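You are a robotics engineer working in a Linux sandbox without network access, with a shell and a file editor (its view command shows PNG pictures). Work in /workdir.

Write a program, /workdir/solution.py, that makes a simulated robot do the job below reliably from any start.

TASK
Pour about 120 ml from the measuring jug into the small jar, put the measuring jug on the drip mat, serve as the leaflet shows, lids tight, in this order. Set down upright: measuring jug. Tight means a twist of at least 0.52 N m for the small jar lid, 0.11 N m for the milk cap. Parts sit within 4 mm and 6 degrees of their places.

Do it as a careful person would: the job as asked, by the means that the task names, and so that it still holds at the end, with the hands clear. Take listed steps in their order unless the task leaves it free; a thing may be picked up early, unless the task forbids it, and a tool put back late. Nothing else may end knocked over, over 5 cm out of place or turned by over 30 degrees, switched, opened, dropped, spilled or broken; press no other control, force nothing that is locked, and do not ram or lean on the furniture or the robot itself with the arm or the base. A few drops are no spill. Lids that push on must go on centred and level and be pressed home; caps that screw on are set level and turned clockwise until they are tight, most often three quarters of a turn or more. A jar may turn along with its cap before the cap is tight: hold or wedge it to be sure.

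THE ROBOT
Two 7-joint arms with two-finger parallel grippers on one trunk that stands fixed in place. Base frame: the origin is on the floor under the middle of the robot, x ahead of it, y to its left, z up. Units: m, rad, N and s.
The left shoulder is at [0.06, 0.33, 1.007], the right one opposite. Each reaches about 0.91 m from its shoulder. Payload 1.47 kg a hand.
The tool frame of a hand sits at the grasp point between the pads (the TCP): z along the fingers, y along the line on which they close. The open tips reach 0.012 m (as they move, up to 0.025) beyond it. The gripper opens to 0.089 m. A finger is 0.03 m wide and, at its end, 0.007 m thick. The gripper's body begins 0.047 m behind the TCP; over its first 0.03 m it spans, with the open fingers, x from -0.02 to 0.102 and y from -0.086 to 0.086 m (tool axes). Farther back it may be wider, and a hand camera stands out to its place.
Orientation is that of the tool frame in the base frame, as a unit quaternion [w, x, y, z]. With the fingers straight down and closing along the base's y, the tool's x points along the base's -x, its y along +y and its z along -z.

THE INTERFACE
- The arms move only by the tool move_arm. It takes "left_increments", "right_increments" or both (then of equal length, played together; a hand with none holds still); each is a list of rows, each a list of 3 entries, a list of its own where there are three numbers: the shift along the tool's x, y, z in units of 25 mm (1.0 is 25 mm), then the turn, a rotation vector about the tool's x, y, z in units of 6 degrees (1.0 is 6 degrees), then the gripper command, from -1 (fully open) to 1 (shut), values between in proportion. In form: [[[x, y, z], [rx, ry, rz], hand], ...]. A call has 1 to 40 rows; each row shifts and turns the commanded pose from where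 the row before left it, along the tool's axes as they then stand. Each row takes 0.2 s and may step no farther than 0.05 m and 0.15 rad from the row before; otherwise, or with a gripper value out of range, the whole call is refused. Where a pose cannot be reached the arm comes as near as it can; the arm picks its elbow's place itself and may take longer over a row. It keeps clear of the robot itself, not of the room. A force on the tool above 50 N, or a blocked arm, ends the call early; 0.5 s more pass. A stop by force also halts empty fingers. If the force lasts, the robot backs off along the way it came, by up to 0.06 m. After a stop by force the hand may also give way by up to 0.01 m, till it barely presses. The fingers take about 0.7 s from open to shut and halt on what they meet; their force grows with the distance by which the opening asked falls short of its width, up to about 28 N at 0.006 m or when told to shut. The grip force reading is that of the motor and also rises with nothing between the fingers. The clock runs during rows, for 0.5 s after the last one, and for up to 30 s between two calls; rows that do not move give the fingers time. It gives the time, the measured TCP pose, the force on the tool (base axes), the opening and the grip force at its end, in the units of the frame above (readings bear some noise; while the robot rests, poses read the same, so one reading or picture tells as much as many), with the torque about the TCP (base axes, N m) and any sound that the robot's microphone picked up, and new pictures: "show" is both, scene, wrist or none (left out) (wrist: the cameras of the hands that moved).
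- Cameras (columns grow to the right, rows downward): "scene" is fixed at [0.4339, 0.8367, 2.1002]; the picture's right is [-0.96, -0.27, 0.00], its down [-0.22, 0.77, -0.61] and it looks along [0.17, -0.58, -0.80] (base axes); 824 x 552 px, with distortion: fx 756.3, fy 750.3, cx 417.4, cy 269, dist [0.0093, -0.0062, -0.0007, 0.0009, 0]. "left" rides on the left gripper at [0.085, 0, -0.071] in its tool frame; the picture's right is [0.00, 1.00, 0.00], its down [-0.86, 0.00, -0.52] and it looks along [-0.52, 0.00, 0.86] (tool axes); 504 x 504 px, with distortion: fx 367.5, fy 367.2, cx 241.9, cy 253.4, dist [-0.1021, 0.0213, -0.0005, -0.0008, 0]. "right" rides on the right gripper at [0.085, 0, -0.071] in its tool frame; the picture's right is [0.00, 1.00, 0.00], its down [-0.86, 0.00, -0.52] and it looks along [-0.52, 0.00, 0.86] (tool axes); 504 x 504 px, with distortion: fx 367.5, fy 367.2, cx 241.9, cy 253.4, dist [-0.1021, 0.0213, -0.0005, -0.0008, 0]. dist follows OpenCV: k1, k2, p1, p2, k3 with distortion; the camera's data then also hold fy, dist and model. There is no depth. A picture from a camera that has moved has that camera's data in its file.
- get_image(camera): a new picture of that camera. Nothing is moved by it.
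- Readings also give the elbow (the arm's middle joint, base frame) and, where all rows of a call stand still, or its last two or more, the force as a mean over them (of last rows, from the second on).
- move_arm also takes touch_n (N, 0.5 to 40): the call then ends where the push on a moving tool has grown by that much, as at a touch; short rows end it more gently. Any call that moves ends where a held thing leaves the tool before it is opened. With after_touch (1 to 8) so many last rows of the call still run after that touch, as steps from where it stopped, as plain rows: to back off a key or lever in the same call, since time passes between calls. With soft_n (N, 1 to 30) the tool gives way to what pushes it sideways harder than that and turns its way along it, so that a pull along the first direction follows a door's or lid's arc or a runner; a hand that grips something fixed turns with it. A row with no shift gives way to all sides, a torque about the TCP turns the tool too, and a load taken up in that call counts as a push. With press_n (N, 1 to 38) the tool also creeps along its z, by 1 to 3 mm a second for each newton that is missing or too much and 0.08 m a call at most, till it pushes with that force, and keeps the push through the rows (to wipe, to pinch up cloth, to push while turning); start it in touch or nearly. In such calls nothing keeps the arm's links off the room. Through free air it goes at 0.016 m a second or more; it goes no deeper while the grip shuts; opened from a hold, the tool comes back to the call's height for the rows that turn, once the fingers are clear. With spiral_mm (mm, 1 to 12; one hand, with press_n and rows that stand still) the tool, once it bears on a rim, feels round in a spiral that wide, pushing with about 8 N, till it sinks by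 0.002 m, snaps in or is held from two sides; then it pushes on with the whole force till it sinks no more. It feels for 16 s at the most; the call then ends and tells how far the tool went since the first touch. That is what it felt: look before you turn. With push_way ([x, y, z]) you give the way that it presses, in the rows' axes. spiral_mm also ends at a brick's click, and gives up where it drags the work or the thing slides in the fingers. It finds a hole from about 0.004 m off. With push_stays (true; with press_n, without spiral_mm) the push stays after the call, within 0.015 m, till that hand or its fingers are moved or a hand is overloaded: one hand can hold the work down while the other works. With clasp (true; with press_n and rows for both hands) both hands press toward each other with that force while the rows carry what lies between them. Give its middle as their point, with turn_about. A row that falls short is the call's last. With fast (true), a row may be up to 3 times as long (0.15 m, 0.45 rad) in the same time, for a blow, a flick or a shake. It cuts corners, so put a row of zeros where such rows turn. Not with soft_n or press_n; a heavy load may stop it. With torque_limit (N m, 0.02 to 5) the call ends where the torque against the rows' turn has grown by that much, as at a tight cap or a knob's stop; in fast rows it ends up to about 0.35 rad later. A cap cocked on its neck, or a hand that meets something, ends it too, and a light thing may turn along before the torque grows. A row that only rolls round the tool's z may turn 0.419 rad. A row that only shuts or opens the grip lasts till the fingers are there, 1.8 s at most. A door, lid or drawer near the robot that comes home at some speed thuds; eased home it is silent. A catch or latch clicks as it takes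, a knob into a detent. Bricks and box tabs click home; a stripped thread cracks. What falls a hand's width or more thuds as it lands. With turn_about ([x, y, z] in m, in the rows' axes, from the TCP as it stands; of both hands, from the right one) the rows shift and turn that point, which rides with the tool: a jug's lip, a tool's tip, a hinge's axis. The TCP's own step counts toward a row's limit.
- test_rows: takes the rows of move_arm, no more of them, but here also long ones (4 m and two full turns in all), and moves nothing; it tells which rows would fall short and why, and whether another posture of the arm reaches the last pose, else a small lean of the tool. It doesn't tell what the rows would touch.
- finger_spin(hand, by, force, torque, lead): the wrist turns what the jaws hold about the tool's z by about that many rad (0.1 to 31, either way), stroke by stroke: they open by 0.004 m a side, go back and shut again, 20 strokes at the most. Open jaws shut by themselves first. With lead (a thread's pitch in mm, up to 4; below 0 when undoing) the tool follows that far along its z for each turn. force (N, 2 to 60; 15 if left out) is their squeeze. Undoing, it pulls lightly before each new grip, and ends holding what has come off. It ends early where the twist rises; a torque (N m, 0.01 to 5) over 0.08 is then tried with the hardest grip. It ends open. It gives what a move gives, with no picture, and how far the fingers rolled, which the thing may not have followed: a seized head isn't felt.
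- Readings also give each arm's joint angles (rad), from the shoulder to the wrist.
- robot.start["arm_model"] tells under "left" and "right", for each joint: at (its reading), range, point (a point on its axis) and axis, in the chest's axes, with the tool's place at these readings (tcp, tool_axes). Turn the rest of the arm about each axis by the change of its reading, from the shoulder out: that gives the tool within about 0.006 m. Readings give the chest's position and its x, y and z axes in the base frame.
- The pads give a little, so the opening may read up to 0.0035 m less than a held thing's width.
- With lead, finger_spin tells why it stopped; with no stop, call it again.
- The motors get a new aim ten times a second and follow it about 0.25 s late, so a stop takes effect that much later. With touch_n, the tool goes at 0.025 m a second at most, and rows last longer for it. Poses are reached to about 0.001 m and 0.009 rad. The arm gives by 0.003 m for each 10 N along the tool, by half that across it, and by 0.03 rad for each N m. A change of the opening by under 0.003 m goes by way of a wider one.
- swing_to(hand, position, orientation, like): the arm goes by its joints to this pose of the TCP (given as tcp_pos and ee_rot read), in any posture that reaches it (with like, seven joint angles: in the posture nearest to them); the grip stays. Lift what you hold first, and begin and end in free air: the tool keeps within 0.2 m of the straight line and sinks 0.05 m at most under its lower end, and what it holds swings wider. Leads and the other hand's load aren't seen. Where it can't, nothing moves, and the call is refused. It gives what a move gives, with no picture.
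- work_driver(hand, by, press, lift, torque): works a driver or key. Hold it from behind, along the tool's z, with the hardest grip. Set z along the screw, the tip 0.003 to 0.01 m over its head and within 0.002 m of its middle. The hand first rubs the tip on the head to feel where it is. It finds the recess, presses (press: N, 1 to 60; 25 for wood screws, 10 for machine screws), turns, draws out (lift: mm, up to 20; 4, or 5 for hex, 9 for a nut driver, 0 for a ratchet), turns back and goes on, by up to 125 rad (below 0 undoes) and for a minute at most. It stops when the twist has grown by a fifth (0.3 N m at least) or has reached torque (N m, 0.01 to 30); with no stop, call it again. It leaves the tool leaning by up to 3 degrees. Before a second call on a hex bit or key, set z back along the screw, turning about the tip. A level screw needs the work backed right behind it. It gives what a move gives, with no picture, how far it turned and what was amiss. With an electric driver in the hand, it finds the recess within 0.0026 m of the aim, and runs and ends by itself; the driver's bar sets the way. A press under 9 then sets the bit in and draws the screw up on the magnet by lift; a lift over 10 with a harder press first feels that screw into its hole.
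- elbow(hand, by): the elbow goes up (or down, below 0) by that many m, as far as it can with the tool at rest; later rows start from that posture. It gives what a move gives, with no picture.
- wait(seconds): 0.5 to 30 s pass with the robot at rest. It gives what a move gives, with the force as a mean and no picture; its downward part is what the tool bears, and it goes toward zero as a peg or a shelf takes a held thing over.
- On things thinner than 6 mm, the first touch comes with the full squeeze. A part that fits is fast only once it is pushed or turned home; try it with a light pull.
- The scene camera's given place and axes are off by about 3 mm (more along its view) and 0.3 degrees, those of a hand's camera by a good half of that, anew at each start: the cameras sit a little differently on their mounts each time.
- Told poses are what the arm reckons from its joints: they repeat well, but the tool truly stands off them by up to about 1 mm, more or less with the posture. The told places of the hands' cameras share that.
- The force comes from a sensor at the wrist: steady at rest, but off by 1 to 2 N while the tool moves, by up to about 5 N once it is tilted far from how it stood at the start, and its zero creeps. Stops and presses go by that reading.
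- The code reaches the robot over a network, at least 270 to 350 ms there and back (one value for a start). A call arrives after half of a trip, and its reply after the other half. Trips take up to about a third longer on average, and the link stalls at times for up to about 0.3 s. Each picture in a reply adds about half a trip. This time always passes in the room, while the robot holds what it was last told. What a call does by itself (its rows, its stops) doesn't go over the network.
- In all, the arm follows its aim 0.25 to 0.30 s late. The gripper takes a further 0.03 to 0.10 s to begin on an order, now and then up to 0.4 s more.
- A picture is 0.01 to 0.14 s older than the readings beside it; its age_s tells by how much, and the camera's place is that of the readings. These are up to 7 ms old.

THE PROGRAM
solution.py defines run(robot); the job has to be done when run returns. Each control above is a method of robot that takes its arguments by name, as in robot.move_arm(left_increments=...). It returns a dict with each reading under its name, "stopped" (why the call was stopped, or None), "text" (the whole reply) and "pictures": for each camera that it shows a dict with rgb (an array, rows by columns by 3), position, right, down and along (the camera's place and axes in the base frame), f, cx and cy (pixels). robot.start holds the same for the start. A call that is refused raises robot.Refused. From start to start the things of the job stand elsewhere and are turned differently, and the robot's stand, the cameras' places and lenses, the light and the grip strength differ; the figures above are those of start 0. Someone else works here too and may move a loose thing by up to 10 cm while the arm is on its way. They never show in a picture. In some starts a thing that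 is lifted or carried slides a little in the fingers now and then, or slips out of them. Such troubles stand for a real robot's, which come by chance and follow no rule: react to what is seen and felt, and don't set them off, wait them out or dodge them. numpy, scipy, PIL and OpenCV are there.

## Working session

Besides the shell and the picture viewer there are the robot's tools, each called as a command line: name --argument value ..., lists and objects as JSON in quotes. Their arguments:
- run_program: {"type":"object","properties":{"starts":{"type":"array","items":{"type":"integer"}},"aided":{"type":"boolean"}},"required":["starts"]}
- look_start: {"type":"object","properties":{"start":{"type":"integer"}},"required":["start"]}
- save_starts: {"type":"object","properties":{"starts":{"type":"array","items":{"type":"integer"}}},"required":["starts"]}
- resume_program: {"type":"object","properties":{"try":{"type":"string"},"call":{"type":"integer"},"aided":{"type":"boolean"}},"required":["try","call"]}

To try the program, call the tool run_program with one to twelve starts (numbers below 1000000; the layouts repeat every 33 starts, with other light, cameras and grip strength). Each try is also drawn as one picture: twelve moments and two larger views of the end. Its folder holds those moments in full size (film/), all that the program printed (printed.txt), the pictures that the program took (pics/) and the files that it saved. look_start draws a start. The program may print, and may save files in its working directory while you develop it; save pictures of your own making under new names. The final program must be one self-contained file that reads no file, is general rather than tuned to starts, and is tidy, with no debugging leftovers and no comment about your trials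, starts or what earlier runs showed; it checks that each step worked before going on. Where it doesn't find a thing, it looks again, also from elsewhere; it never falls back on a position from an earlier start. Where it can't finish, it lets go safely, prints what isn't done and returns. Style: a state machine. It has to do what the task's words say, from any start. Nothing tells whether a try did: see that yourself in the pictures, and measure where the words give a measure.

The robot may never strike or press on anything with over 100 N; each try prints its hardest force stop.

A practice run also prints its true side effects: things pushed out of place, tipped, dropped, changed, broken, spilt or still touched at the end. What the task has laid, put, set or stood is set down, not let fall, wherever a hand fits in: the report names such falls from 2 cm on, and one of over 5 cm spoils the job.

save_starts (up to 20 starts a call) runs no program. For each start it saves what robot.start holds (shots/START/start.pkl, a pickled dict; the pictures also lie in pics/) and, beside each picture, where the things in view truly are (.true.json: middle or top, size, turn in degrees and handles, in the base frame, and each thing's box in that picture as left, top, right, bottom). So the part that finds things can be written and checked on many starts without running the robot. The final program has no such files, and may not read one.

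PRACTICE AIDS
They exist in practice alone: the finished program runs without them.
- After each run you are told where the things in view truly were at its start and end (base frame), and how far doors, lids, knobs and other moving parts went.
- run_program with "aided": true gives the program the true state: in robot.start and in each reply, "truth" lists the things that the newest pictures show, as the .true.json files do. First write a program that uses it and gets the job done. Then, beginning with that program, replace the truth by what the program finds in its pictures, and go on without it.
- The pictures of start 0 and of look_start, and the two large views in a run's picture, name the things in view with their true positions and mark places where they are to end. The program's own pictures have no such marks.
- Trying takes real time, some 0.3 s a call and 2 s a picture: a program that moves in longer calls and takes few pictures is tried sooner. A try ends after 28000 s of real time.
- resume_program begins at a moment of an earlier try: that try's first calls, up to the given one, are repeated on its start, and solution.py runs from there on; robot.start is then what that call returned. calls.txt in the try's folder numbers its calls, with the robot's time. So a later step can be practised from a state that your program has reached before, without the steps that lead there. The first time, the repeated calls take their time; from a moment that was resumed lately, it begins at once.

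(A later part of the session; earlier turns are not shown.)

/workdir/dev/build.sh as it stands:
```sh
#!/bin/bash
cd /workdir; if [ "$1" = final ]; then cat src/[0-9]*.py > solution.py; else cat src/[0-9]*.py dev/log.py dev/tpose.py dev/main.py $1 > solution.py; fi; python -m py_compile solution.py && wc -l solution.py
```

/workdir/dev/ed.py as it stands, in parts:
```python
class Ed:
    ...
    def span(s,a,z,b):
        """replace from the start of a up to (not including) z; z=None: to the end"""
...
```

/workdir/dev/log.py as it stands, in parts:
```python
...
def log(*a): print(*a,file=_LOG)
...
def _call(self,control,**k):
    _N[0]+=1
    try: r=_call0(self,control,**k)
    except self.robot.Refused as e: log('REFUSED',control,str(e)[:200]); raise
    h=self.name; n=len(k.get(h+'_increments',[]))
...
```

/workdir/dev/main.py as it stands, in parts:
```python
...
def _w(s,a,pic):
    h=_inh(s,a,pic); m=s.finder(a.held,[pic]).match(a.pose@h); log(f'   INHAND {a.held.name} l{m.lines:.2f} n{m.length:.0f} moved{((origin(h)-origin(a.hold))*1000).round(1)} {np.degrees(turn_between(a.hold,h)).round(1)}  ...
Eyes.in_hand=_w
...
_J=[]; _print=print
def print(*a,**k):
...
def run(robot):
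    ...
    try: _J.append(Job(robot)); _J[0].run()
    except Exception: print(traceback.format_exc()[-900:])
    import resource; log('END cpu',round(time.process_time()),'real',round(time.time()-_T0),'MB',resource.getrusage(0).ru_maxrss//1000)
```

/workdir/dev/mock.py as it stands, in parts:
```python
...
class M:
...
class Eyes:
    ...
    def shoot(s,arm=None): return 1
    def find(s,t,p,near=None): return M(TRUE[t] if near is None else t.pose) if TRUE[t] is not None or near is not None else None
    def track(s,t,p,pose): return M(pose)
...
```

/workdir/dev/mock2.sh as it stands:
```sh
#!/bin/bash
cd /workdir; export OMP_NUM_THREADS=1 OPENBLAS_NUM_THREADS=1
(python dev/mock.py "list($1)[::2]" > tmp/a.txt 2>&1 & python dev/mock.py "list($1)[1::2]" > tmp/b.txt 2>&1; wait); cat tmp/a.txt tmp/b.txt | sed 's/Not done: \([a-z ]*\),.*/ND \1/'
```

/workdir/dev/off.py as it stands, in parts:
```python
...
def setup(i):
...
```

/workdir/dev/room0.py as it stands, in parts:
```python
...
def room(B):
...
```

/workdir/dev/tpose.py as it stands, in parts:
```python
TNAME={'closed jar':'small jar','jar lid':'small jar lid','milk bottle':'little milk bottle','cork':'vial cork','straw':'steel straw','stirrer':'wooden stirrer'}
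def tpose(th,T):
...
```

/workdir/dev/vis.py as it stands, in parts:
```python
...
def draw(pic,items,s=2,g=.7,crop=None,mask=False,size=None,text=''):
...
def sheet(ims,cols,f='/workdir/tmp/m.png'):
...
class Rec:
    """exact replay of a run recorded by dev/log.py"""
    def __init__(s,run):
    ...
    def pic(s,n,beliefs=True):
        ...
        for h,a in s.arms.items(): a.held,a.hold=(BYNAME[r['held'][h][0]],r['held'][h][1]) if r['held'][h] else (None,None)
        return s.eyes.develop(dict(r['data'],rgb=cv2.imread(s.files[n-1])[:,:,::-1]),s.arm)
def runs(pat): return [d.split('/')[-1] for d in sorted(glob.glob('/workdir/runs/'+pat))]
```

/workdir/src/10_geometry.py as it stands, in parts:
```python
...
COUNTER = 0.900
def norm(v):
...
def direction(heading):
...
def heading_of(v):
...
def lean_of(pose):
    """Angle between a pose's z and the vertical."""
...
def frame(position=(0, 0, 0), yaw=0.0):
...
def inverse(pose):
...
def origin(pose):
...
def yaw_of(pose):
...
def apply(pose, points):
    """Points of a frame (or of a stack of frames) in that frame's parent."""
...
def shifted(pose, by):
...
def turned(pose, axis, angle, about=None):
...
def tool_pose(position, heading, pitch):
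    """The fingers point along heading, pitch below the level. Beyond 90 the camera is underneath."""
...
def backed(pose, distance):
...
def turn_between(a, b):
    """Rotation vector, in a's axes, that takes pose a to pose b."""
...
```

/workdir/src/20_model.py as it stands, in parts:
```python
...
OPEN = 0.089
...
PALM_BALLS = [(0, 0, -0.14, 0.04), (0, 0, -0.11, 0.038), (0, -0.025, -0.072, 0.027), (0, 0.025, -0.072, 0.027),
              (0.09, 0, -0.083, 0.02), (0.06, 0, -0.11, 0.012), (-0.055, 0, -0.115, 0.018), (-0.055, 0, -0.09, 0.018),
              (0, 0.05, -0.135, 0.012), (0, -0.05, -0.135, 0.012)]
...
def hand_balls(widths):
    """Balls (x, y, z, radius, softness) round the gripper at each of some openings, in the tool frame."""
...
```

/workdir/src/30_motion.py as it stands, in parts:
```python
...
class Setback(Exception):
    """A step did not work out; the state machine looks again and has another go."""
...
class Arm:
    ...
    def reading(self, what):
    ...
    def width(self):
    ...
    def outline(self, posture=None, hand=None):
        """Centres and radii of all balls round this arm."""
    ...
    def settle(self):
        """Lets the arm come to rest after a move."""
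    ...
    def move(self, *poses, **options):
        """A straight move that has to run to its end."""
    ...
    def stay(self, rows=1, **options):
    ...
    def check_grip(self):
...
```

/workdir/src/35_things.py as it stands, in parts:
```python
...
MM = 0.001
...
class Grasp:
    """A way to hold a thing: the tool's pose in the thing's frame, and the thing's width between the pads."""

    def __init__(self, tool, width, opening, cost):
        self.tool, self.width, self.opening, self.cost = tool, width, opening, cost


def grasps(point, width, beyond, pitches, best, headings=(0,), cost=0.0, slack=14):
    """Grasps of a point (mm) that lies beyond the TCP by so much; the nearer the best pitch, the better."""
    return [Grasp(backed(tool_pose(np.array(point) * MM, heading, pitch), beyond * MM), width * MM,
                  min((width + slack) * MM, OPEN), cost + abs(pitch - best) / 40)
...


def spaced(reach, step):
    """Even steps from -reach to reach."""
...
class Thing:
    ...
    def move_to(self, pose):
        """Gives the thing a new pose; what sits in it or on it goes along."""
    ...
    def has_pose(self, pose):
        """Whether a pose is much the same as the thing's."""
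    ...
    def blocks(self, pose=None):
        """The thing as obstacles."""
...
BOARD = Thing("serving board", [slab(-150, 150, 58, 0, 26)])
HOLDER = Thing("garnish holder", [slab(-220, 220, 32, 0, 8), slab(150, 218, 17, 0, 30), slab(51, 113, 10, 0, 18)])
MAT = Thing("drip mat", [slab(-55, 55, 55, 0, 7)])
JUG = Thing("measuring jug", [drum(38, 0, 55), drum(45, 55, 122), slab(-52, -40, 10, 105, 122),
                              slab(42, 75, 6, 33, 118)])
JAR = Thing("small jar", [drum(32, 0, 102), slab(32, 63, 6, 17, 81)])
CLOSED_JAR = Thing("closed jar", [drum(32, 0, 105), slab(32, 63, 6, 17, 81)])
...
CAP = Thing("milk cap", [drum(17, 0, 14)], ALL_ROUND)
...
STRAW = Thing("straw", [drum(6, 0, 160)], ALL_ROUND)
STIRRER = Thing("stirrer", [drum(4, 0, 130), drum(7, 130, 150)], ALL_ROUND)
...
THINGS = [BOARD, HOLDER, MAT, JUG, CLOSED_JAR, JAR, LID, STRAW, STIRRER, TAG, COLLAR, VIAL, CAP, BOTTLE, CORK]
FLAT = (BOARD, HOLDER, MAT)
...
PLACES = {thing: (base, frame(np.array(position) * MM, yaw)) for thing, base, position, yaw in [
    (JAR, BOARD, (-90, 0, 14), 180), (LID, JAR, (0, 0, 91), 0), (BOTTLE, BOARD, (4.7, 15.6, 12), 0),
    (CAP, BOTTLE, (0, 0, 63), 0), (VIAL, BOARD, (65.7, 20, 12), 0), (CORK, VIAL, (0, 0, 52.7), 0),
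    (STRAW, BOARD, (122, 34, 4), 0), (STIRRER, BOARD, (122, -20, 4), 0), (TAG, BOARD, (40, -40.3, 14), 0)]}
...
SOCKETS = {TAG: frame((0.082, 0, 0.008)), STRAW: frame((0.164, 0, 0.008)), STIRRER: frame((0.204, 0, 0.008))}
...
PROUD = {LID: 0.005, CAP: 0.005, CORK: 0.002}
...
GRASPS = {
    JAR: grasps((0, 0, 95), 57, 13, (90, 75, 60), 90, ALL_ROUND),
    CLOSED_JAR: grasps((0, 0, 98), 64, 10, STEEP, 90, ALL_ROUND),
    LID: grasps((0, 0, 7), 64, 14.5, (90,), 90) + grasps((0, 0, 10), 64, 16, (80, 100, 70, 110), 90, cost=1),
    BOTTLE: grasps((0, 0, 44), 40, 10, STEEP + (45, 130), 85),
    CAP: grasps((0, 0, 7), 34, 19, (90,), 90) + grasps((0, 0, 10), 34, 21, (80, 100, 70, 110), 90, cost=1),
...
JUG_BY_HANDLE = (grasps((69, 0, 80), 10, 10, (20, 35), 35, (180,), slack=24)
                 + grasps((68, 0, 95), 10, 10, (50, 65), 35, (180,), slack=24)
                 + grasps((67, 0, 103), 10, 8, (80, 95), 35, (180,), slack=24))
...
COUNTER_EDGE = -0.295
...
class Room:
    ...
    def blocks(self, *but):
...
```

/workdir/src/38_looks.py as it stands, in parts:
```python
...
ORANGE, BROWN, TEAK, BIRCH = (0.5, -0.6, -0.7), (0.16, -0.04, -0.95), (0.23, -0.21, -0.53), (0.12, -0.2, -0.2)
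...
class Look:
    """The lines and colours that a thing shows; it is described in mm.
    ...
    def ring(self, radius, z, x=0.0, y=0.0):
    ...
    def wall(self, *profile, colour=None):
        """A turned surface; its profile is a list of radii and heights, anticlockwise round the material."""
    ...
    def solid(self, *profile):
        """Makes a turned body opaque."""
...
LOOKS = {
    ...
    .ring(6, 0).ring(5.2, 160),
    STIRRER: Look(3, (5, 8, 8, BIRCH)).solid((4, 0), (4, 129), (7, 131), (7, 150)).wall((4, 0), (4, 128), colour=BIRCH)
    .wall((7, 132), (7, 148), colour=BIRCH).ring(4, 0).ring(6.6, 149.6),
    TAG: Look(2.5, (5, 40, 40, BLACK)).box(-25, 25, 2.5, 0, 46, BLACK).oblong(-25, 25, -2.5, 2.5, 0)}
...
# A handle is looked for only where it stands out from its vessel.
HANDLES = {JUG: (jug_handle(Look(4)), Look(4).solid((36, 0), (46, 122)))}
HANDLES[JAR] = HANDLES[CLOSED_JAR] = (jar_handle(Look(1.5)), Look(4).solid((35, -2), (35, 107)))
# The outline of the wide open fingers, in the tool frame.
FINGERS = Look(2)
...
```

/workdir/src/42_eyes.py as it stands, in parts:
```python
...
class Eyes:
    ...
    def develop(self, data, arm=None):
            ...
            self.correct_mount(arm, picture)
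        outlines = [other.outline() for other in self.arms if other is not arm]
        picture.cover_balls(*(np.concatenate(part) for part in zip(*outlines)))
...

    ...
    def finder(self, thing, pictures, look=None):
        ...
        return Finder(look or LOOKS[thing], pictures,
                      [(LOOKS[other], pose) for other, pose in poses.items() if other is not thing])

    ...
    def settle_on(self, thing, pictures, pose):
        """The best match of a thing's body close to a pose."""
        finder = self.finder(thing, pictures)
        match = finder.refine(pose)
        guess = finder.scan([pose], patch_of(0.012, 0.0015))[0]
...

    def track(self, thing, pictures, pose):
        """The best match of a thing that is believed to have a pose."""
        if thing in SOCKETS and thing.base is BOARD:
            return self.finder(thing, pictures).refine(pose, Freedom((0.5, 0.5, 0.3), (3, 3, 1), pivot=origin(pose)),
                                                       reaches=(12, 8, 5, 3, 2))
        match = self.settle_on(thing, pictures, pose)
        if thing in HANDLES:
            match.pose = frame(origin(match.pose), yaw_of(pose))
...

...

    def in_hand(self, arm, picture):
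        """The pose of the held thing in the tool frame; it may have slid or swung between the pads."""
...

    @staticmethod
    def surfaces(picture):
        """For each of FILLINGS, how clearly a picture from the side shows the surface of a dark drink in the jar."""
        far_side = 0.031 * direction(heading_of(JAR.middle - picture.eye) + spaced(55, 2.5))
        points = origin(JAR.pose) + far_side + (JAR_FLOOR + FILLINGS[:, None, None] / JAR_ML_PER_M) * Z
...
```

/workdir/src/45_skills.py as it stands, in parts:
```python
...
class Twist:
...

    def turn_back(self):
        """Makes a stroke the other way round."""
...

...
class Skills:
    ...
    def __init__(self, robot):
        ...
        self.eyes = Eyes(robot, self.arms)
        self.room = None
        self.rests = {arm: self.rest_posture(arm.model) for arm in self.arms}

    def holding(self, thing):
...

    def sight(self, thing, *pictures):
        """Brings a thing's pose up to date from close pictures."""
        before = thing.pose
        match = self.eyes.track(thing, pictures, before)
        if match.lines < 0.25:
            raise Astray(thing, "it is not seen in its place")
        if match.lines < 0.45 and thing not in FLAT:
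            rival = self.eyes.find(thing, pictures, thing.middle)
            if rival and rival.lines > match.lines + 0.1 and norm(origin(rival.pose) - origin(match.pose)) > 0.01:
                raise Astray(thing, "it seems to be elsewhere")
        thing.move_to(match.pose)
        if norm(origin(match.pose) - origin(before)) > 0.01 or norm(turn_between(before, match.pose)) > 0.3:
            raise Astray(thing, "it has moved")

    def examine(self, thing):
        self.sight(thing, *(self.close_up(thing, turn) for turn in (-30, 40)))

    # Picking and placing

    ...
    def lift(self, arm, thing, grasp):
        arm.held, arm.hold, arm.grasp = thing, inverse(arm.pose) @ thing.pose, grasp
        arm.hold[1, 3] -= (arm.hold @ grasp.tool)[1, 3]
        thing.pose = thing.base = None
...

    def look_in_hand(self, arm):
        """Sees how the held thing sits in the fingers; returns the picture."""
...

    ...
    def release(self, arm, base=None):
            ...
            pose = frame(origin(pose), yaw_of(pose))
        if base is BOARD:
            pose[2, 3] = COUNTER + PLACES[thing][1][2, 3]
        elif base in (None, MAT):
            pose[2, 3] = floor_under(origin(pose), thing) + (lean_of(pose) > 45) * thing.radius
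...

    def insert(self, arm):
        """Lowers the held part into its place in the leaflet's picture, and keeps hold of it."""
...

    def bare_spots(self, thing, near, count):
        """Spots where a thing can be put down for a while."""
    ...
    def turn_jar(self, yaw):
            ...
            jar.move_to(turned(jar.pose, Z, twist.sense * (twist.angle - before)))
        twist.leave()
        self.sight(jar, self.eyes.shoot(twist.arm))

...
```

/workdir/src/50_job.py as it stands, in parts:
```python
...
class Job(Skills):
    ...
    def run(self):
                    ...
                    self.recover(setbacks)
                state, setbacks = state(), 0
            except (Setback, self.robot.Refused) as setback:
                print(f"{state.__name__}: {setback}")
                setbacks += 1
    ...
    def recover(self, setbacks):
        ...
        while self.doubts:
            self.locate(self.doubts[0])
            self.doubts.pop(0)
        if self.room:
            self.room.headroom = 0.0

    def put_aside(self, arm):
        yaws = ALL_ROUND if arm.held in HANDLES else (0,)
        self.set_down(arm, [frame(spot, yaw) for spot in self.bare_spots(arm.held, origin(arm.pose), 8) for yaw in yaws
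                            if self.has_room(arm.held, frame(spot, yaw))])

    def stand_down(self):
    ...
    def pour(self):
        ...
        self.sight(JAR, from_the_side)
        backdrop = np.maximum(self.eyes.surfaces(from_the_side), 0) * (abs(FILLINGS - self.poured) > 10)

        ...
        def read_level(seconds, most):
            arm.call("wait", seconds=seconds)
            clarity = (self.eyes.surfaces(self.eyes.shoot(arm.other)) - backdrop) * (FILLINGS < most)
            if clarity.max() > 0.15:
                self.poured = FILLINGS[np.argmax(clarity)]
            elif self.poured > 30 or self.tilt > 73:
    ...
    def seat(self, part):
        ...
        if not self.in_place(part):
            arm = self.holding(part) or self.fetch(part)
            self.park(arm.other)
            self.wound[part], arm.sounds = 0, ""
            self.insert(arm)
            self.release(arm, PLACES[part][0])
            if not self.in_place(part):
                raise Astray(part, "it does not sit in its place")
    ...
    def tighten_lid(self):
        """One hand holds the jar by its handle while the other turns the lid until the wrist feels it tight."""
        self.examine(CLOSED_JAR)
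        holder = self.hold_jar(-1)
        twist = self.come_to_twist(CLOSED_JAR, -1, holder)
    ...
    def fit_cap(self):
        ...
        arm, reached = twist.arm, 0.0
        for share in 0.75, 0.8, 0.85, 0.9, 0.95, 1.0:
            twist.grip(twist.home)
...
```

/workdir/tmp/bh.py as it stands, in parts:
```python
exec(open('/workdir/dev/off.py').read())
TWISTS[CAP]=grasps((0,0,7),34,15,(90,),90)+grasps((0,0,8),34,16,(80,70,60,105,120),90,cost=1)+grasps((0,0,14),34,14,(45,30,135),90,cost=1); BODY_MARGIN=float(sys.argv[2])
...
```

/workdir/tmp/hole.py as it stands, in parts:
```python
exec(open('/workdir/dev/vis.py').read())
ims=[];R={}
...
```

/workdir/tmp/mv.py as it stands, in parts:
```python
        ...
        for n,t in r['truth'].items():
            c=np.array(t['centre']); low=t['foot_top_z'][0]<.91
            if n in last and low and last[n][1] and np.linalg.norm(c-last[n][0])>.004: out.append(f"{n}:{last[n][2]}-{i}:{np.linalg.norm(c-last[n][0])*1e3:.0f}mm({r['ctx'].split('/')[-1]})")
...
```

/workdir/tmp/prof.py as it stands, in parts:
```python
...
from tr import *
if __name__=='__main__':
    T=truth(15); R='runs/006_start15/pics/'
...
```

```bash
cd /workdir && sed -i "s/low=t\['foot_top_z'\]\[0\]/low=t.get('foot_top_z',[1])[0]/; s/t\['centre'\]/t.get('centre',[0,0,0])/" tmp/mv.py && python tmp/mv.py '01[23]*' | sed 's/small jar[a-z ]*:[0-9-]*:[0-9]*mm(release)//g' | cut -c1-330
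```

```text
012_start10 wooden stirrer:20-21:5mm(look_in_hand)
012_start2
012_start22 small jar:12-13:8mm(look_at) small jar:18-19:26mm(look_at)
012_start4 small jar:33-34:32mm(look_in_hand)
012_start5
012_start6 small jar:20-21:60mm(close_on) small jar:21-22:924mm(look_at)
013_start114 wooden stirrer:88-89:5mm(look_at)
013_start33
013_start50
013_start68 measuring jug:78-79:184mm(look_at)
013_start71
013_start72 small jar:38-39:9mm(look_at)
013_start85
013_start88
```

```bash
cd /workdir && cat dev/ed.py && cat > tmp/e1.py <<'EOF'
import sys; sys.path.insert(0,'/workdir/dev'); from ed import Ed
e=Ed(35)
e('''    """A way to hold a thing: the tool's pose in the thing's frame, and the thing's width between the pads."""

    def __init__(self, tool, width, opening, cost):
        self.tool, self.width, self.opening, self.cost = tool, width, opening, cost
''','''    """A way to hold a thing: the gripped point and the tool's pose in the thing's frame, and the gripped width."""

    def __init__(self, point, tool, width, opening, cost):
        self.point, self.tool, self.width, self.opening, self.cost = point, tool, width, opening, cost
''')
e('''    return [Grasp(backed(tool_pose(np.array(point) * MM, heading, pitch), beyond * MM), width * MM,''','''    point = np.array(point) * MM
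    return [Grasp(point, backed(tool_pose(point, heading, pitch), beyond * MM), width * MM,''')
e=Ed(38)
e('''.solid((4, 0), (4, 129), (7, 131), (7, 150)).wall((4, 0), (4, 128), colour=BIRCH)
    .wall((7, 132), (7, 148), colour=BIRCH).ring(4, 0).ring(6.6, 149.6),''','''.solid((3, 0), (4, 2), (4, 126), (7, 132), (7, 146), (5, 150))
    .wall((4, 2), (4, 126), (7, 132), (7, 146), colour=BIRCH).ring(3.9, 1).ring(5, 150),''')
e('''Look(4).solid((36, 0), (46, 122)))}''','''Look(4).solid((36, 0), (46, 122)).wall((36, 0), (46, 122)))}''')
e('''# The outline of the wide open fingers''','''# What each thing hides of others.
SCREENS = {**LOOKS, JUG: HANDLES[JUG][1]}
# The outline of the wide open fingers''')
e=Ed(42)
e('''        outlines = [other.outline() for other in self.arms if other is not arm]''','''        outlines = [other.outline(hand=hand_balls([other.width])) for other in self.arms if other is not arm]''')
e('''[(LOOKS[other], pose) for other, pose in poses.items() if other is not thing])''','''[(SCREENS[other], pose) for other, pose in poses.items() if other is not thing])''')
e('''        """The best match of a thing's body close to a pose."""
        finder = self.finder(thing, pictures)
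''','''        """The best match of a thing's body close to a pose; garnish may lean in its place on the board."""
        finder = self.finder(thing, pictures)
        if thing in SOCKETS and norm(origin(pose) - origin(BOARD.pose @ PLACES[thing][1])) < 0.005:
            pivot = apply(pose, 0.01 * Z)
            leans = [turned(frame(pivot - 0.01 * Z, yaw_of(pose)), way, norm(way), pivot) for way in patch_of(4.5, 0.75)]
            guess = finder.scan(leans, patch_of(0.001, 0.001))[0]
            return finder.refine(guess, Freedom((1, 1, 0.3), (1, 1, 1), pivot=pivot))
''')
e.span('''        if thing in SOCKETS and thing.base is BOARD:''','''        match = self.settle_on(thing, pictures, pose)
        if thing in HANDLES:''','')
e.span('''    def in_hand(self, arm, picture):''','''    @staticmethod
    def surfaces''','''    def in_hand(self, arm, pictures):
        """The pose of the held thing in the tool frame; it may have slid down or swung between the pads."""
        finder, tool = self.finder(arm.held, pictures), arm.pose
        expected = tool @ arm.hold
        pads, level = apply(expected, arm.grasp.point), frame(yaw=heading_of(tool[:3, 1]) - 90)[:3, :3]
        match, *slid = (finder.refine(shifted(expected, -drop * Z), Freedom((1, 0.4, 1), (0.3, 0.5, 0.7), level, pads))
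                        for drop in (0, 0.003, 0.006, 0.009))
        match = max([match] + slid, key=lambda option: option.lines + 0.06 * (option is match))
        # From the hand itself a swing shows clearly only on a thing as large as the jug.
        plausible = 0.6 if len(pictures) > 1 else 0.47 if arm.held is JUG else LIKELY
        for reach, swings, swivel in (0.012, spaced(18, 2), 0), (0.02, spaced(39, 3), 21 * (arm.held is JUG)):
            if match.lines > plausible and (arm.held is not JUG or swivel):
                break
            guesses = [turned(turned(expected, expected[:3, 2], turn, pads), tool[:3, 1], swing, pads)
                       for swing, turn in itertools.product(swings, spaced(swivel, 3))]
            guess = finder.scan(guesses, patch_of(reach, reach / 8, tool[:3, 0], tool[:3, 2]))[0]
            swung = finder.refine(guess, Freedom((5, 0.7, 5), (2, 5, 2), level, pads))
            if swung.lines > max(match.lines + 0.07, LIKELY):
                match = swung
        return inverse(tool) @ match.pose

''')
s=open('/workdir/src/42_eyes.py').read(); i=s.index('        far_side = 0.031')
open('/workdir/src/42_eyes.py','w').write(s[:i]+'''        sides = 0.031 * direction(heading_of(JAR.middle - picture.eye) + np.add.outer((0, 180), spaced(55, 2.5)))
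        points = origin(JAR.pose) + sides + (JAR_FLOOR + FILLINGS[:, None, None, None] / JAR_ML_PER_M) * Z
        above, below = (picture.colours(points + rise * Z)[..., 2] for rise in (0.0015, -0.0015))
        shown = picture.shows(points + 0.002 * Z) & picture.shows(points - 0.002 * Z)
        steps = np.maximum(np.percentile((above - below) * shown, 45, axis=2), 0).sum(1)
        return np.convolve(steps, np.ones(9) / 9, "same")
''')
EOF
python tmp/e1.py && grep -n "def direction" -A4 src/10_geometry.py && grep -n "def turned" -A10 src/10_geometry.py && grep -n "def unit" -A3 src/10_geometry.py && sed -n '/def track/,/def turn_to_handle/p' src/42_eyes.py
```

```text
class Ed:
    def __init__(s,p):
        import glob; s.p=glob.glob(f'/workdir/src/{p}*')[0] if isinstance(p,int) or p[0].isdigit() else '/workdir/'+p; s.s=open(s.p).read()
    def __call__(s,a,b):
        assert s.s.count(a)==1,(s.s.count(a),a); s.s=s.s.replace(a,b); open(s.p,'w').write(s.s); return s
    def span(s,a,z,b):
        """replace from the start of a up to (not including) z; z=None: to the end"""
        assert s.s.count(a)==1,(s.s.count(a),a); i=s.s.index(a); j=len(s.s) if z is None else s.s.index(z,i+1); s.s=s.s[:i]+b+s.s[j:]; open(s.p,'w').write(s.s); return s
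20:def direction(heading):
21-    a = np.radians(heading)
22-    return np.stack([np.cos(a), np.sin(a), np.zeros_like(a)], -1)
23-
24-
71:def turned(pose, axis, angle, about=None):
72-    about = origin(pose) if about is None else about
73-    turn = np.eye(4)
74-    turn[:3, :3] = spin(unit(np.asarray(axis, float)) * np.radians(angle))
75-    turn[:3, 3] = about - turn[:3, :3] @ about
76-    return turn @ pose
77-
78-
79-def tool_pose(position, heading, pitch):
80-    """The fingers point along heading, pitch below the level. Beyond 90 the camera is underneath."""
81-    c, s = np.cos(np.radians(pitch)), np.sin(np.radians(pitch))
12:def unit(v):
13-    return v / np.maximum(norm(v), 1e-12)[..., None]
14-
15-
    def track(self, thing, pictures, pose):
        """The best match of a thing that is believed to have a pose."""
        match = self.settle_on(thing, pictures, pose)
        if thing in HANDLES:
            match.pose = frame(origin(match.pose), yaw_of(pose))
            self.turn_to_handle(thing, match, pictures, 15, HANDLE_SEEN)
        ray, shift = unit(origin(pose) + thing.height / 2 * Z - pictures[0].eye), origin(match.pose) - origin(pose)
        if len(pictures) == 1 and norm(shift) < 0.01:
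            # One view from low down tells little about the distance.
            away = direction(heading_of(ray))
            match.pose = shifted(match.pose, min(2 * ray[2] ** 2 - 1, 0) * (shift @ away) * away)
        return match

    def turn_to_handle(self, thing, match, pictures, reach, trust):
```

```bash
cd /workdir && cat > tmp/e2.py <<'EOF'
import sys; sys.path.insert(0,'/workdir/dev'); from ed import Ed
e=Ed(45)
e('''        arm.hold[1, 3] -= (arm.hold @ grasp.tool)[1, 3]''','''        arm.hold[1, 3] -= apply(arm.hold, grasp.point)[1]''')
e('''        self.room = None
        self.rests''','''        self.room = None
        self.confirmed = set()
        self.rests''')
e.span('''    def sight(self, thing, *pictures):''','''    # Picking and placing''','''    def sight(self, thing, *pictures):
        """Brings a thing's pose up to date from close pictures; a doubt that was just dispelled is not raised anew."""
        match, doubt = self.eyes.track(thing, pictures, thing.pose), None
        if match.lines < 0.25:
            doubt = "it is not seen in its place"
        elif norm(origin(match.pose) - origin(thing.pose)) > 0.01 or norm(turn_between(thing.pose, match.pose)) > 0.3:
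            doubt = "it has moved"
        elif match.lines < 0.45 and thing not in FLAT:
            rival = self.eyes.find(thing, pictures, thing.middle)
            if rival and rival.lines > match.lines + 0.1 and norm(origin(rival.pose) - origin(match.pose)) > 0.01:
                doubt = "it seems to be elsewhere"
        if not doubt:
            thing.move_to(match.pose)
        elif thing not in self.confirmed:
            raise Astray(thing, doubt)

''')
e.span('''    def look_in_hand(self, arm):''','''    @staticmethod
    def lower''','''    def look_in_hand(self, arm, *pictures):
        """Sees how the held thing sits in the fingers; returns the hand's own picture."""
        picture = self.eyes.shoot(arm)
        arm.check_grip()
        before, arm.hold = arm.hold, self.eyes.in_hand(arm, [picture, *pictures])
        if norm(turn_between(before, arm.hold)) > 0.2:
            raise Setback(f"the {arm.held.name} has swung in the fingers")
        return picture

    def look_across(self, arm, base):
        """The other hand's picture, if it can take one, of the held part from the side; it is lined up on the base."""
        middle, side = apply(arm.pose @ arm.hold, arm.held.height / 3 * Z), heading_of(arm.pose[:3, 1])
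        holder = arm.outline(hand=hand_balls([arm.width])[:len(PALM_BALLS)])
        plans = cheapest(plan for heading in (side, side + 180)
                         for plan in self.view_plans(arm.other, middle, 0.23, 32, heading, holder))
        if arm.other.held or not any(self.travel(arm.other, plan.first) for plan in plans[:4]):
            return []
        arm.other.grip(OPEN)
        picture = self.eyes.shoot(arm.other)
        self.park(arm.other)
        match = self.eyes.settle_on(base, [picture], base.pose)
        picture.eye -= apply(match.pose @ inverse(base.pose), middle) - middle
        return [picture] if match.lines > LIKELY else []

''')
e.span('''    def insert(self, arm):''','''    def bare_spots''','''    def insert(self, arm, base, place, again=False):
        """Lowers the held part into a place and lets go of it; a second attempt begins with a look from the side."""
        part = arm.held
        target = self.hover(arm, [base.pose @ place], base)
        depth = base.height - place[2, 3]
        side_views = self.look_across(arm, base) if again else []
        if side_views:
            self.look_in_hand(arm, *side_views)
        arm.way_out = HOVER * Z
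        arm.move(shifted(target @ inverse(arm.hold), (depth + 0.008) * Z), step=0.008)
        self.sight(base, self.eyes.shoot(arm) if side_views else self.look_in_hand(arm))
        goal = shifted(arm.pose, origin(base.pose @ place) - origin(arm.pose @ arm.hold))
        for offset in FEELERS[:None if again else 7]:
            above = shifted(goal, offset + (depth + 0.003) * Z)
            for _ in range(2):
                if norm((origin(arm.pose) - origin(above))[:2]) > 0.0003:
                    arm.move(above, step=0.004)
                    arm.settle()
            short = self.lower(arm, goal)
            if short < (depth + PROUD.get(part, 0)) / 2:
                self.release(arm, base)
                return
            arm.move(shifted(arm.pose, 0.004 * Z), step=0.004)
            goal = shifted(goal, max(short - depth, 0) * Z)
        raise Setback(f"the {part.name} did not go into its place")

''')
e('''        if base is BOARD:
            pose[2, 3] = COUNTER + PLACES[thing][1][2, 3]
        elif base in (None, MAT):''','''        if base is BOARD:
            pose[2, 3] = COUNTER + PLACES[thing][1][2, 3]
        elif base in (None, MAT, HOLDER):''')
e=Ed(50)
e('''                state, setbacks = state(), 0
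''','''                state, setbacks = state(), 0
                self.confirmed.clear()
''')
e('''            self.locate(self.doubts[0])
            self.doubts.pop(0)
''','''            thing, before = self.doubts[0], self.doubts[0].pose
            self.confirmed.discard(thing)
            self.locate(thing)
            if thing.has_pose(before):
                self.confirmed.add(thing)
            self.doubts.pop(0)
''')
e('''    def put_aside(self, arm):
''','''    def put_aside(self, arm):
        if arm.held in SOCKETS:
            self.insert(arm, HOLDER, SOCKETS[arm.held], again=True)
            return
''')
e('''            arm = self.holding(part) or self.fetch(part)
            self.park(arm.other)
            self.wound[part], arm.sounds = 0, ""
            self.insert(arm)
            self.release(arm, PLACES[part][0])
''','''            again = bool(self.holding(part))
            arm = self.holding(part) or self.fetch(part)
            self.park(arm.other)
            self.wound[part], arm.sounds = 0, ""
            self.insert(arm, *PLACES[part], again)
''')
e('''        self.examine(CLOSED_JAR)
        holder''','''        self.locate(CLOSED_JAR, glimpsed=True)
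        holder''')
e('''            self.examine(CLOSED_JAR)''','''            self.locate(CLOSED_JAR, glimpsed=True)''')
e('''- backdrop) * (FILLINGS < most)
            if clarity.max() > 0.15:''','''- backdrop)
            clarity *= (FILLINGS > self.poured - 15) & (FILLINGS < most)
            if clarity.max() > 0.18:''')
e('''clarity = (self.eyes.surfaces(self.eyes.shoot(arm.other)) - backdrop)''','''clarity = self.eyes.surfaces(self.eyes.shoot(arm.other)) - backdrop''')
e('''np.maximum(self.eyes.surfaces(from_the_side), 0) *''','''self.eyes.surfaces(from_the_side) *''')
e.span('''        for share in 0.75, 0.8,''','''        twist.leave()
        self.sight(CAP''','''        for attempt in range(4):
            if reached < (CAP_TORQUE if attempt < 2 else LEAST_CAP_TORQUE):
                reached = max(reached, twist.bear_down(CAP_TORQUE))
''')
e=Ed(45)
e('''    def turn_back(self):''','''    def bear_down(self, enough):
        """Makes a stroke with a growing push, until the torque is enough or the pads slide; tells the torque."""
        self.grip(self.home)
        arm, torques, reached = self.arm, [0.0], 0.0
        strength, height = float(arm.reading("grasp_force")), arm.pose[2, 3]
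        for share in np.linspace(0.52, 0.8, 7):
            self.turn(min(self.sweep / 7, 12), pace=2, press_n=min(share * strength, 30), push_stays=True)
            torques.append(self.resistance)
            if arm.pose[2, 3] < height - 0.004:
                break
            reached = max(reached, np.mean(torques[-2:]))
            if reached > enough:
                break
        arm.stay(4, press_n=1, push_way=(-arm.pose[2, :3]).tolist())
        return reached

    def turn_back(self):''')
e=Ed('dev/main.py')
e("m=s.finder(a.held,[pic]).match","m=s.finder(a.held,pic).match")
e("    except Exception: print","    except TimeoutError: print('DEV TIME LIMIT; undone',_J[0].undone)\n    except Exception: print")
e=Ed('dev/log.py')
e("    _N[0]+=1\n    try:","    _N[0]+=1\n    if self.readings['time_s']>1500: raise TimeoutError\n    try:")
e=Ed('dev/vis.py')
e("        return s.eyes.develop(dict(r['data']","        for a in s.arms.values(): a.grasp=a.held and GRASPS.get(a.held,JUG_BY_HANDLE)[0]\n        return s.eyes.develop(dict(r['data']")
EOF
python tmp/e2.py
cat > tmp/ih2.py <<'EOF'
exec(open('/workdir/dev/vis.py').read())
def get(a):
    run,n=a.split(':'); r=Rec('013_start'+run)
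    for k in range(1,9): r.pic(k)
    return r,r.pic(int(n))
ims=[]
def err(th,pose,r): return ((apply(pose,Z*th.height/2)-apply(tpose(th,r.T),Z*th.height/2))*1e3).round(1),round(lean_of(pose),1),r.T[TNAME.get(th.name,th.name)]['tilt']
for a in '114:88 114:84 50:78 71:108 68:74 72:101 50:74'.split():
    r,p=get(a); arm=r.arm; th=arm.held
    if not th: continue
    arm.hold[1,3]-=apply(arm.hold,arm.grasp.point)[1]; h=r.eyes.in_hand(arm,[p]); f=r.eyes.finder(th,[p])
    print(a,th.name,round(f.match(arm.pose@h).lines,2),err(th,arm.pose@arm.hold,r),err(th,arm.pose@h,r)); ims.append(draw(p,f.outlines(arm.pose@h),crop=True,size=250,text=a))
for a,th in [('114:83',STIRRER),('71:107',STIRRER),('114:86',STIRRER),('71:110',STIRRER),('71:112',STIRRER),('114:82',STRAW),('114:32',MAT),('85:38',MAT),('68:36',MAT),('71:37',MAT),('33:31',MAT),('72:36',MAT)]:
    r,p=get(a); t0=time.process_time(); m=r.eyes.track(th,[p],th.pose); print(a,th.name,round(m.lines,2),round(m.colours,2),round(m.length),err(th,m.pose,r),round(time.process_time()-t0,1)); ims.append(draw(p,r.eyes.finder(th,[p]).outlines(m.pose),crop=True,size=250,text=a))
sheet(ims,6)
EOF
python tmp/ih2.py | sed 's/np.float64//g;s/array//g'
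```

```text
114:88 order tag 0.7 (([-0.3,  1.4, -0.6]), (0.5), 0) (([-0.4,  1. , -1. ]), (0.5), 0)
114:84 stirrer 0.67 (([ 0.5,  1. , -0. ]), (0.5), 1) (([-0.4,  0.5,  0.1]), (0.4), 1)
50:78 stirrer 0.52 (([ 1. , -0.6, -0.9]), (0.3), 0) (([ 0.6,  0.3, -0.5]), (0.4), 0)
71:108 stirrer 0.74 (([ 1. ,  1.9, -0.2]), (0.3), 0) (([-0.1,  1. ,  0.6]), (0.5), 0)
68:74 cork 0.61 (([ 1.2, -0.5,  0.4]), (0.1), 0) (([ 0.6, -0.6,  0.5]), (0.1), 0)
50:74 straw 0.76 (([-0. ,  0. ,  0.5]), (0.1), 0) (([ 0.3,  0.3, -0.1]), (0.2), 0)
114:83 stirrer 0.65 0.44 155 (([ 0. ,  0.6, -0.2]), (0.2), 0) 0.0
71:107 stirrer 0.69 0.6 157 (([-0.7,  0.1, -0.2]), (0.2), 0) 0.0
114:86 stirrer 0.61 0.3 167 (([-0.2,  0.4, -0.1]), (2.3), 2) 0.4
71:110 stirrer 0.7 0.11 178 (([-0.9,  0.9, -0.1]), (2.4), 3) 0.4
71:112 stirrer 0.12 0.91 290 (([ 21.2, -52. , -72. ]), (90.0), 3) 0.0
114:82 straw 0.72 0.45 190 (([-1.3,  0.1, -0. ]), (0.5), 0) 0.4
114:32 drip mat 0.48 0.75 73 (([-2. ,  2.8,  0.2]), (0.0), 0) 0.0
85:38 drip mat 0.5 0.2 90 (([4.1, 1.3, 0.6]), (0.1), 0) 0.0
68:36 drip mat 0.64 0.37 98 (([ 1.8, -1.1,  0.2]), (0.0), 0) 0.0
71:37 drip mat 0.63 0.53 211 (([0. , 0.1, 0.8]), (0.2), 0) 0.0
33:31 drip mat 0.63 0.67 189 (([-0.9,  0.3,  0.6]), (0.1), 0) 0.0
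72:36 drip mat 0.71 0.87 156 (([0.2, 0.1, 0.1]), (0.1), 0) 0.0
```

View /workdir/tmp/m.png

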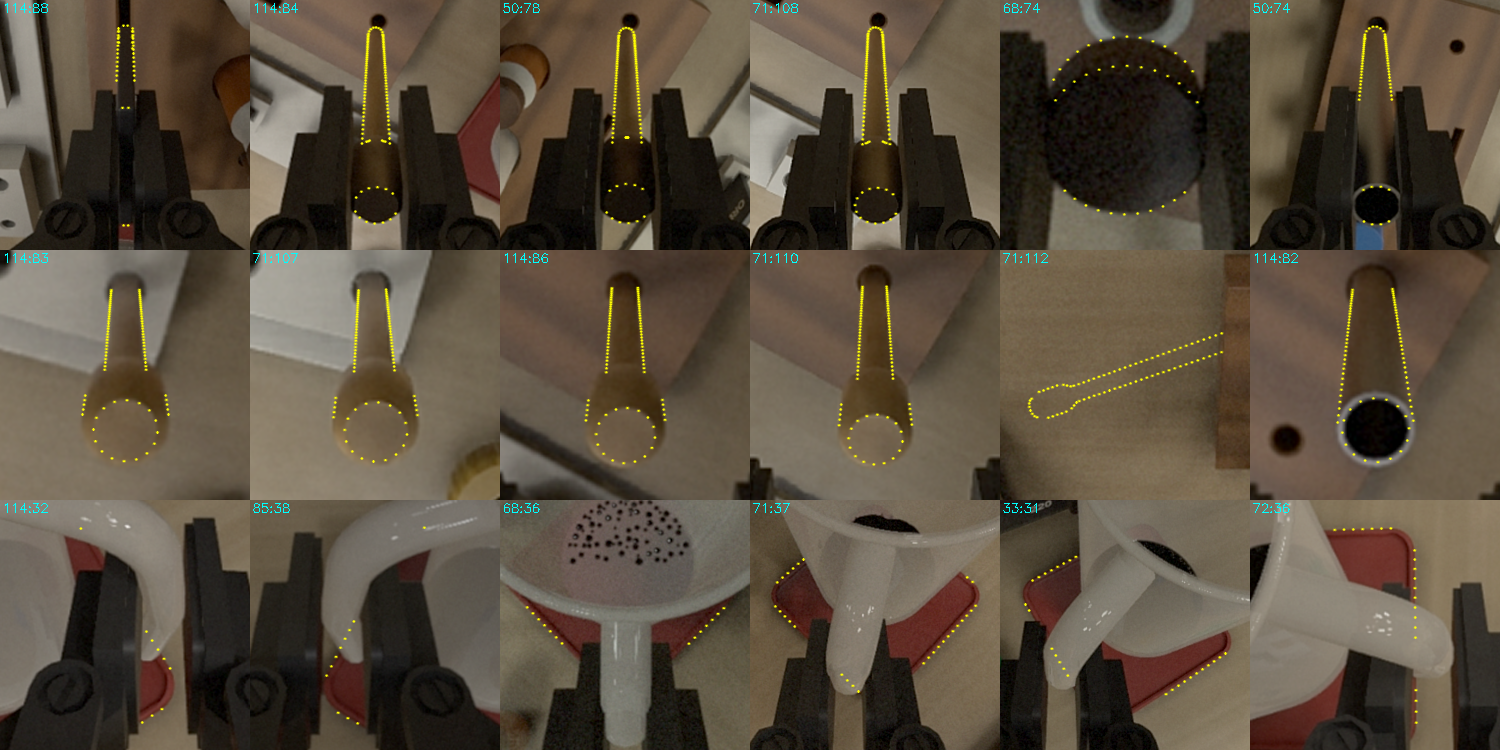

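```bash
cd /workdir && cat > tmp/e3.py <<'EOF'
import sys; sys.path.insert(0,'/workdir/dev'); from ed import Ed
e=Ed(38)
e('.ring(6, 0).ring(5.2, 160)','.ring(6, 0).ring(6, 160).ring(4.7, 160)')
e=Ed(42)
e('''        if len(pictures) == 1 and norm(shift) < 0.01:
''','''        if thing in FLAT and match.length < 200 and norm(shift) < 0.01:
            match.pose = pose
        elif len(pictures) == 1 and norm(shift) < 0.01:
''')
e=Ed('dev/mock.py')
e("    def in_hand(","    def settle_on(s,t,p,pose): return M(pose)\n    def in_hand(")
EOF
python tmp/e3.py; dev/mock2.sh "[1,3,21,24,30,0]"; cat > tmp/top.py <<'EOF'
exec(open('/workdir/dev/vis.py').read())
def top(room,text='',S=430):
    im=np.full((int(.8*S),int(1.15*S),3),255,np.uint8); c=room.centre
    P=lambda p:(int((c[1]+.53-p[1])*S),int((c[0]+.42-p[0])*S))
    def bl(b,col):
        x,y,hx,hy,lo,hi,yaw,r=b
        if r>=hx-1e-6: cv2.circle(im,P((x,y)),int(r*S),col,1)
        else: cv2.polylines(im,[np.array([P(apply(frame((x,y,0),yaw if abs(yaw)>6.3 else np.degrees(yaw)),(a*hx,b_*hy,0))) for a,b_ in((1,1),(1,-1),(-1,-1),(-1,1))])],True,col,1)
    for b in room.fixed: bl(b,(0,0,0))
    for t in THINGS:
        if t.pose is not None:
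            for b in t.blocks(): bl(b,(200,0,0))
            cv2.putText(im,t.name.split()[-1][:4],P(origin(t.pose)),0,.35,(0,0,200),1)
    cv2.line(im,P((c[0]+COUNTER_EDGE,1)),P((c[0]+COUNTER_EDGE,-1)),(0,150,0))
    for y in .33,-.33:
        for r in .6,.8: cv2.circle(im,P((.06,y)),int(r*S),(190,190,190),1)
    cv2.putText(im,text,(2,14),0,.5,(0,0,0),1); return im
if __name__=='__main__': sheet([top(setup(n),f'{n} {board(n)}') for n in eval(sys.argv[1])],3)
EOF
python tmp/top.py "[1,3,21,24,30,8]"
```

```text
1 41s cpu82 rt0/12 big0 fail0 
   !stage_jar: there is no room to open the jar 
   !ND pouring
21 705s cpu33 rt5/61 big1 fail0 jar:r90/1 [l70h] jug:l25/7 jug:r35/2 jar:l90/2 lid:l80/3 [l-200] [l200] [l-70h] [l-200] bottle:l75/2 cap:l80/3 [l-120] vial:l90/1 cork:l75/2 straw:l75/1 stirrer:l75/1 tag:l90/3
30 140s cpu22 rt1/19 big0 fail0 jar:r120/5 [l70h] 
   !take_jug: no hand can get at the measuring jug 
   !ND pouring
3 381s cpu18 rt2/37 big0 fail0 jar:r75/2 [l70h] jug:l25/4 jug:l50/2 jar:l75/3 lid:l80/4 [l-120@10] 
   !tighten_lid: two hands cannot get at the jar 
   !ND small jar
24 728s cpu26 rt3/62 big0 fail0 jar:r90/1 [r70h] jug:l25/4 jug:l50/3 jar:l90/2 lid:l80/4 [l-200] [l200] [l-70h] [l-200] bottle:l75/2 cap:l80/4 [l-120] vial:l75/2 cork:l75/2 straw:l60/2 stirrer:l75/1 tag:l90/3
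0 886s cpu30 rt4/67 big0 fail0 jar:r90/2 [r70h] jug:l40/4 jar:l75/2 lid:l80/4 [l-120@20] [l120@20] 
   !tighten_lid: two hands cannot get at the jar [l120@20] [l-30@20h] [l-120@20] bottle:l60/2 cap:l70/5 [l-30@20] vial:r60/2 cork:l60/4 straw:r60/2 stirrer:r60/1 tag:l75/6
```

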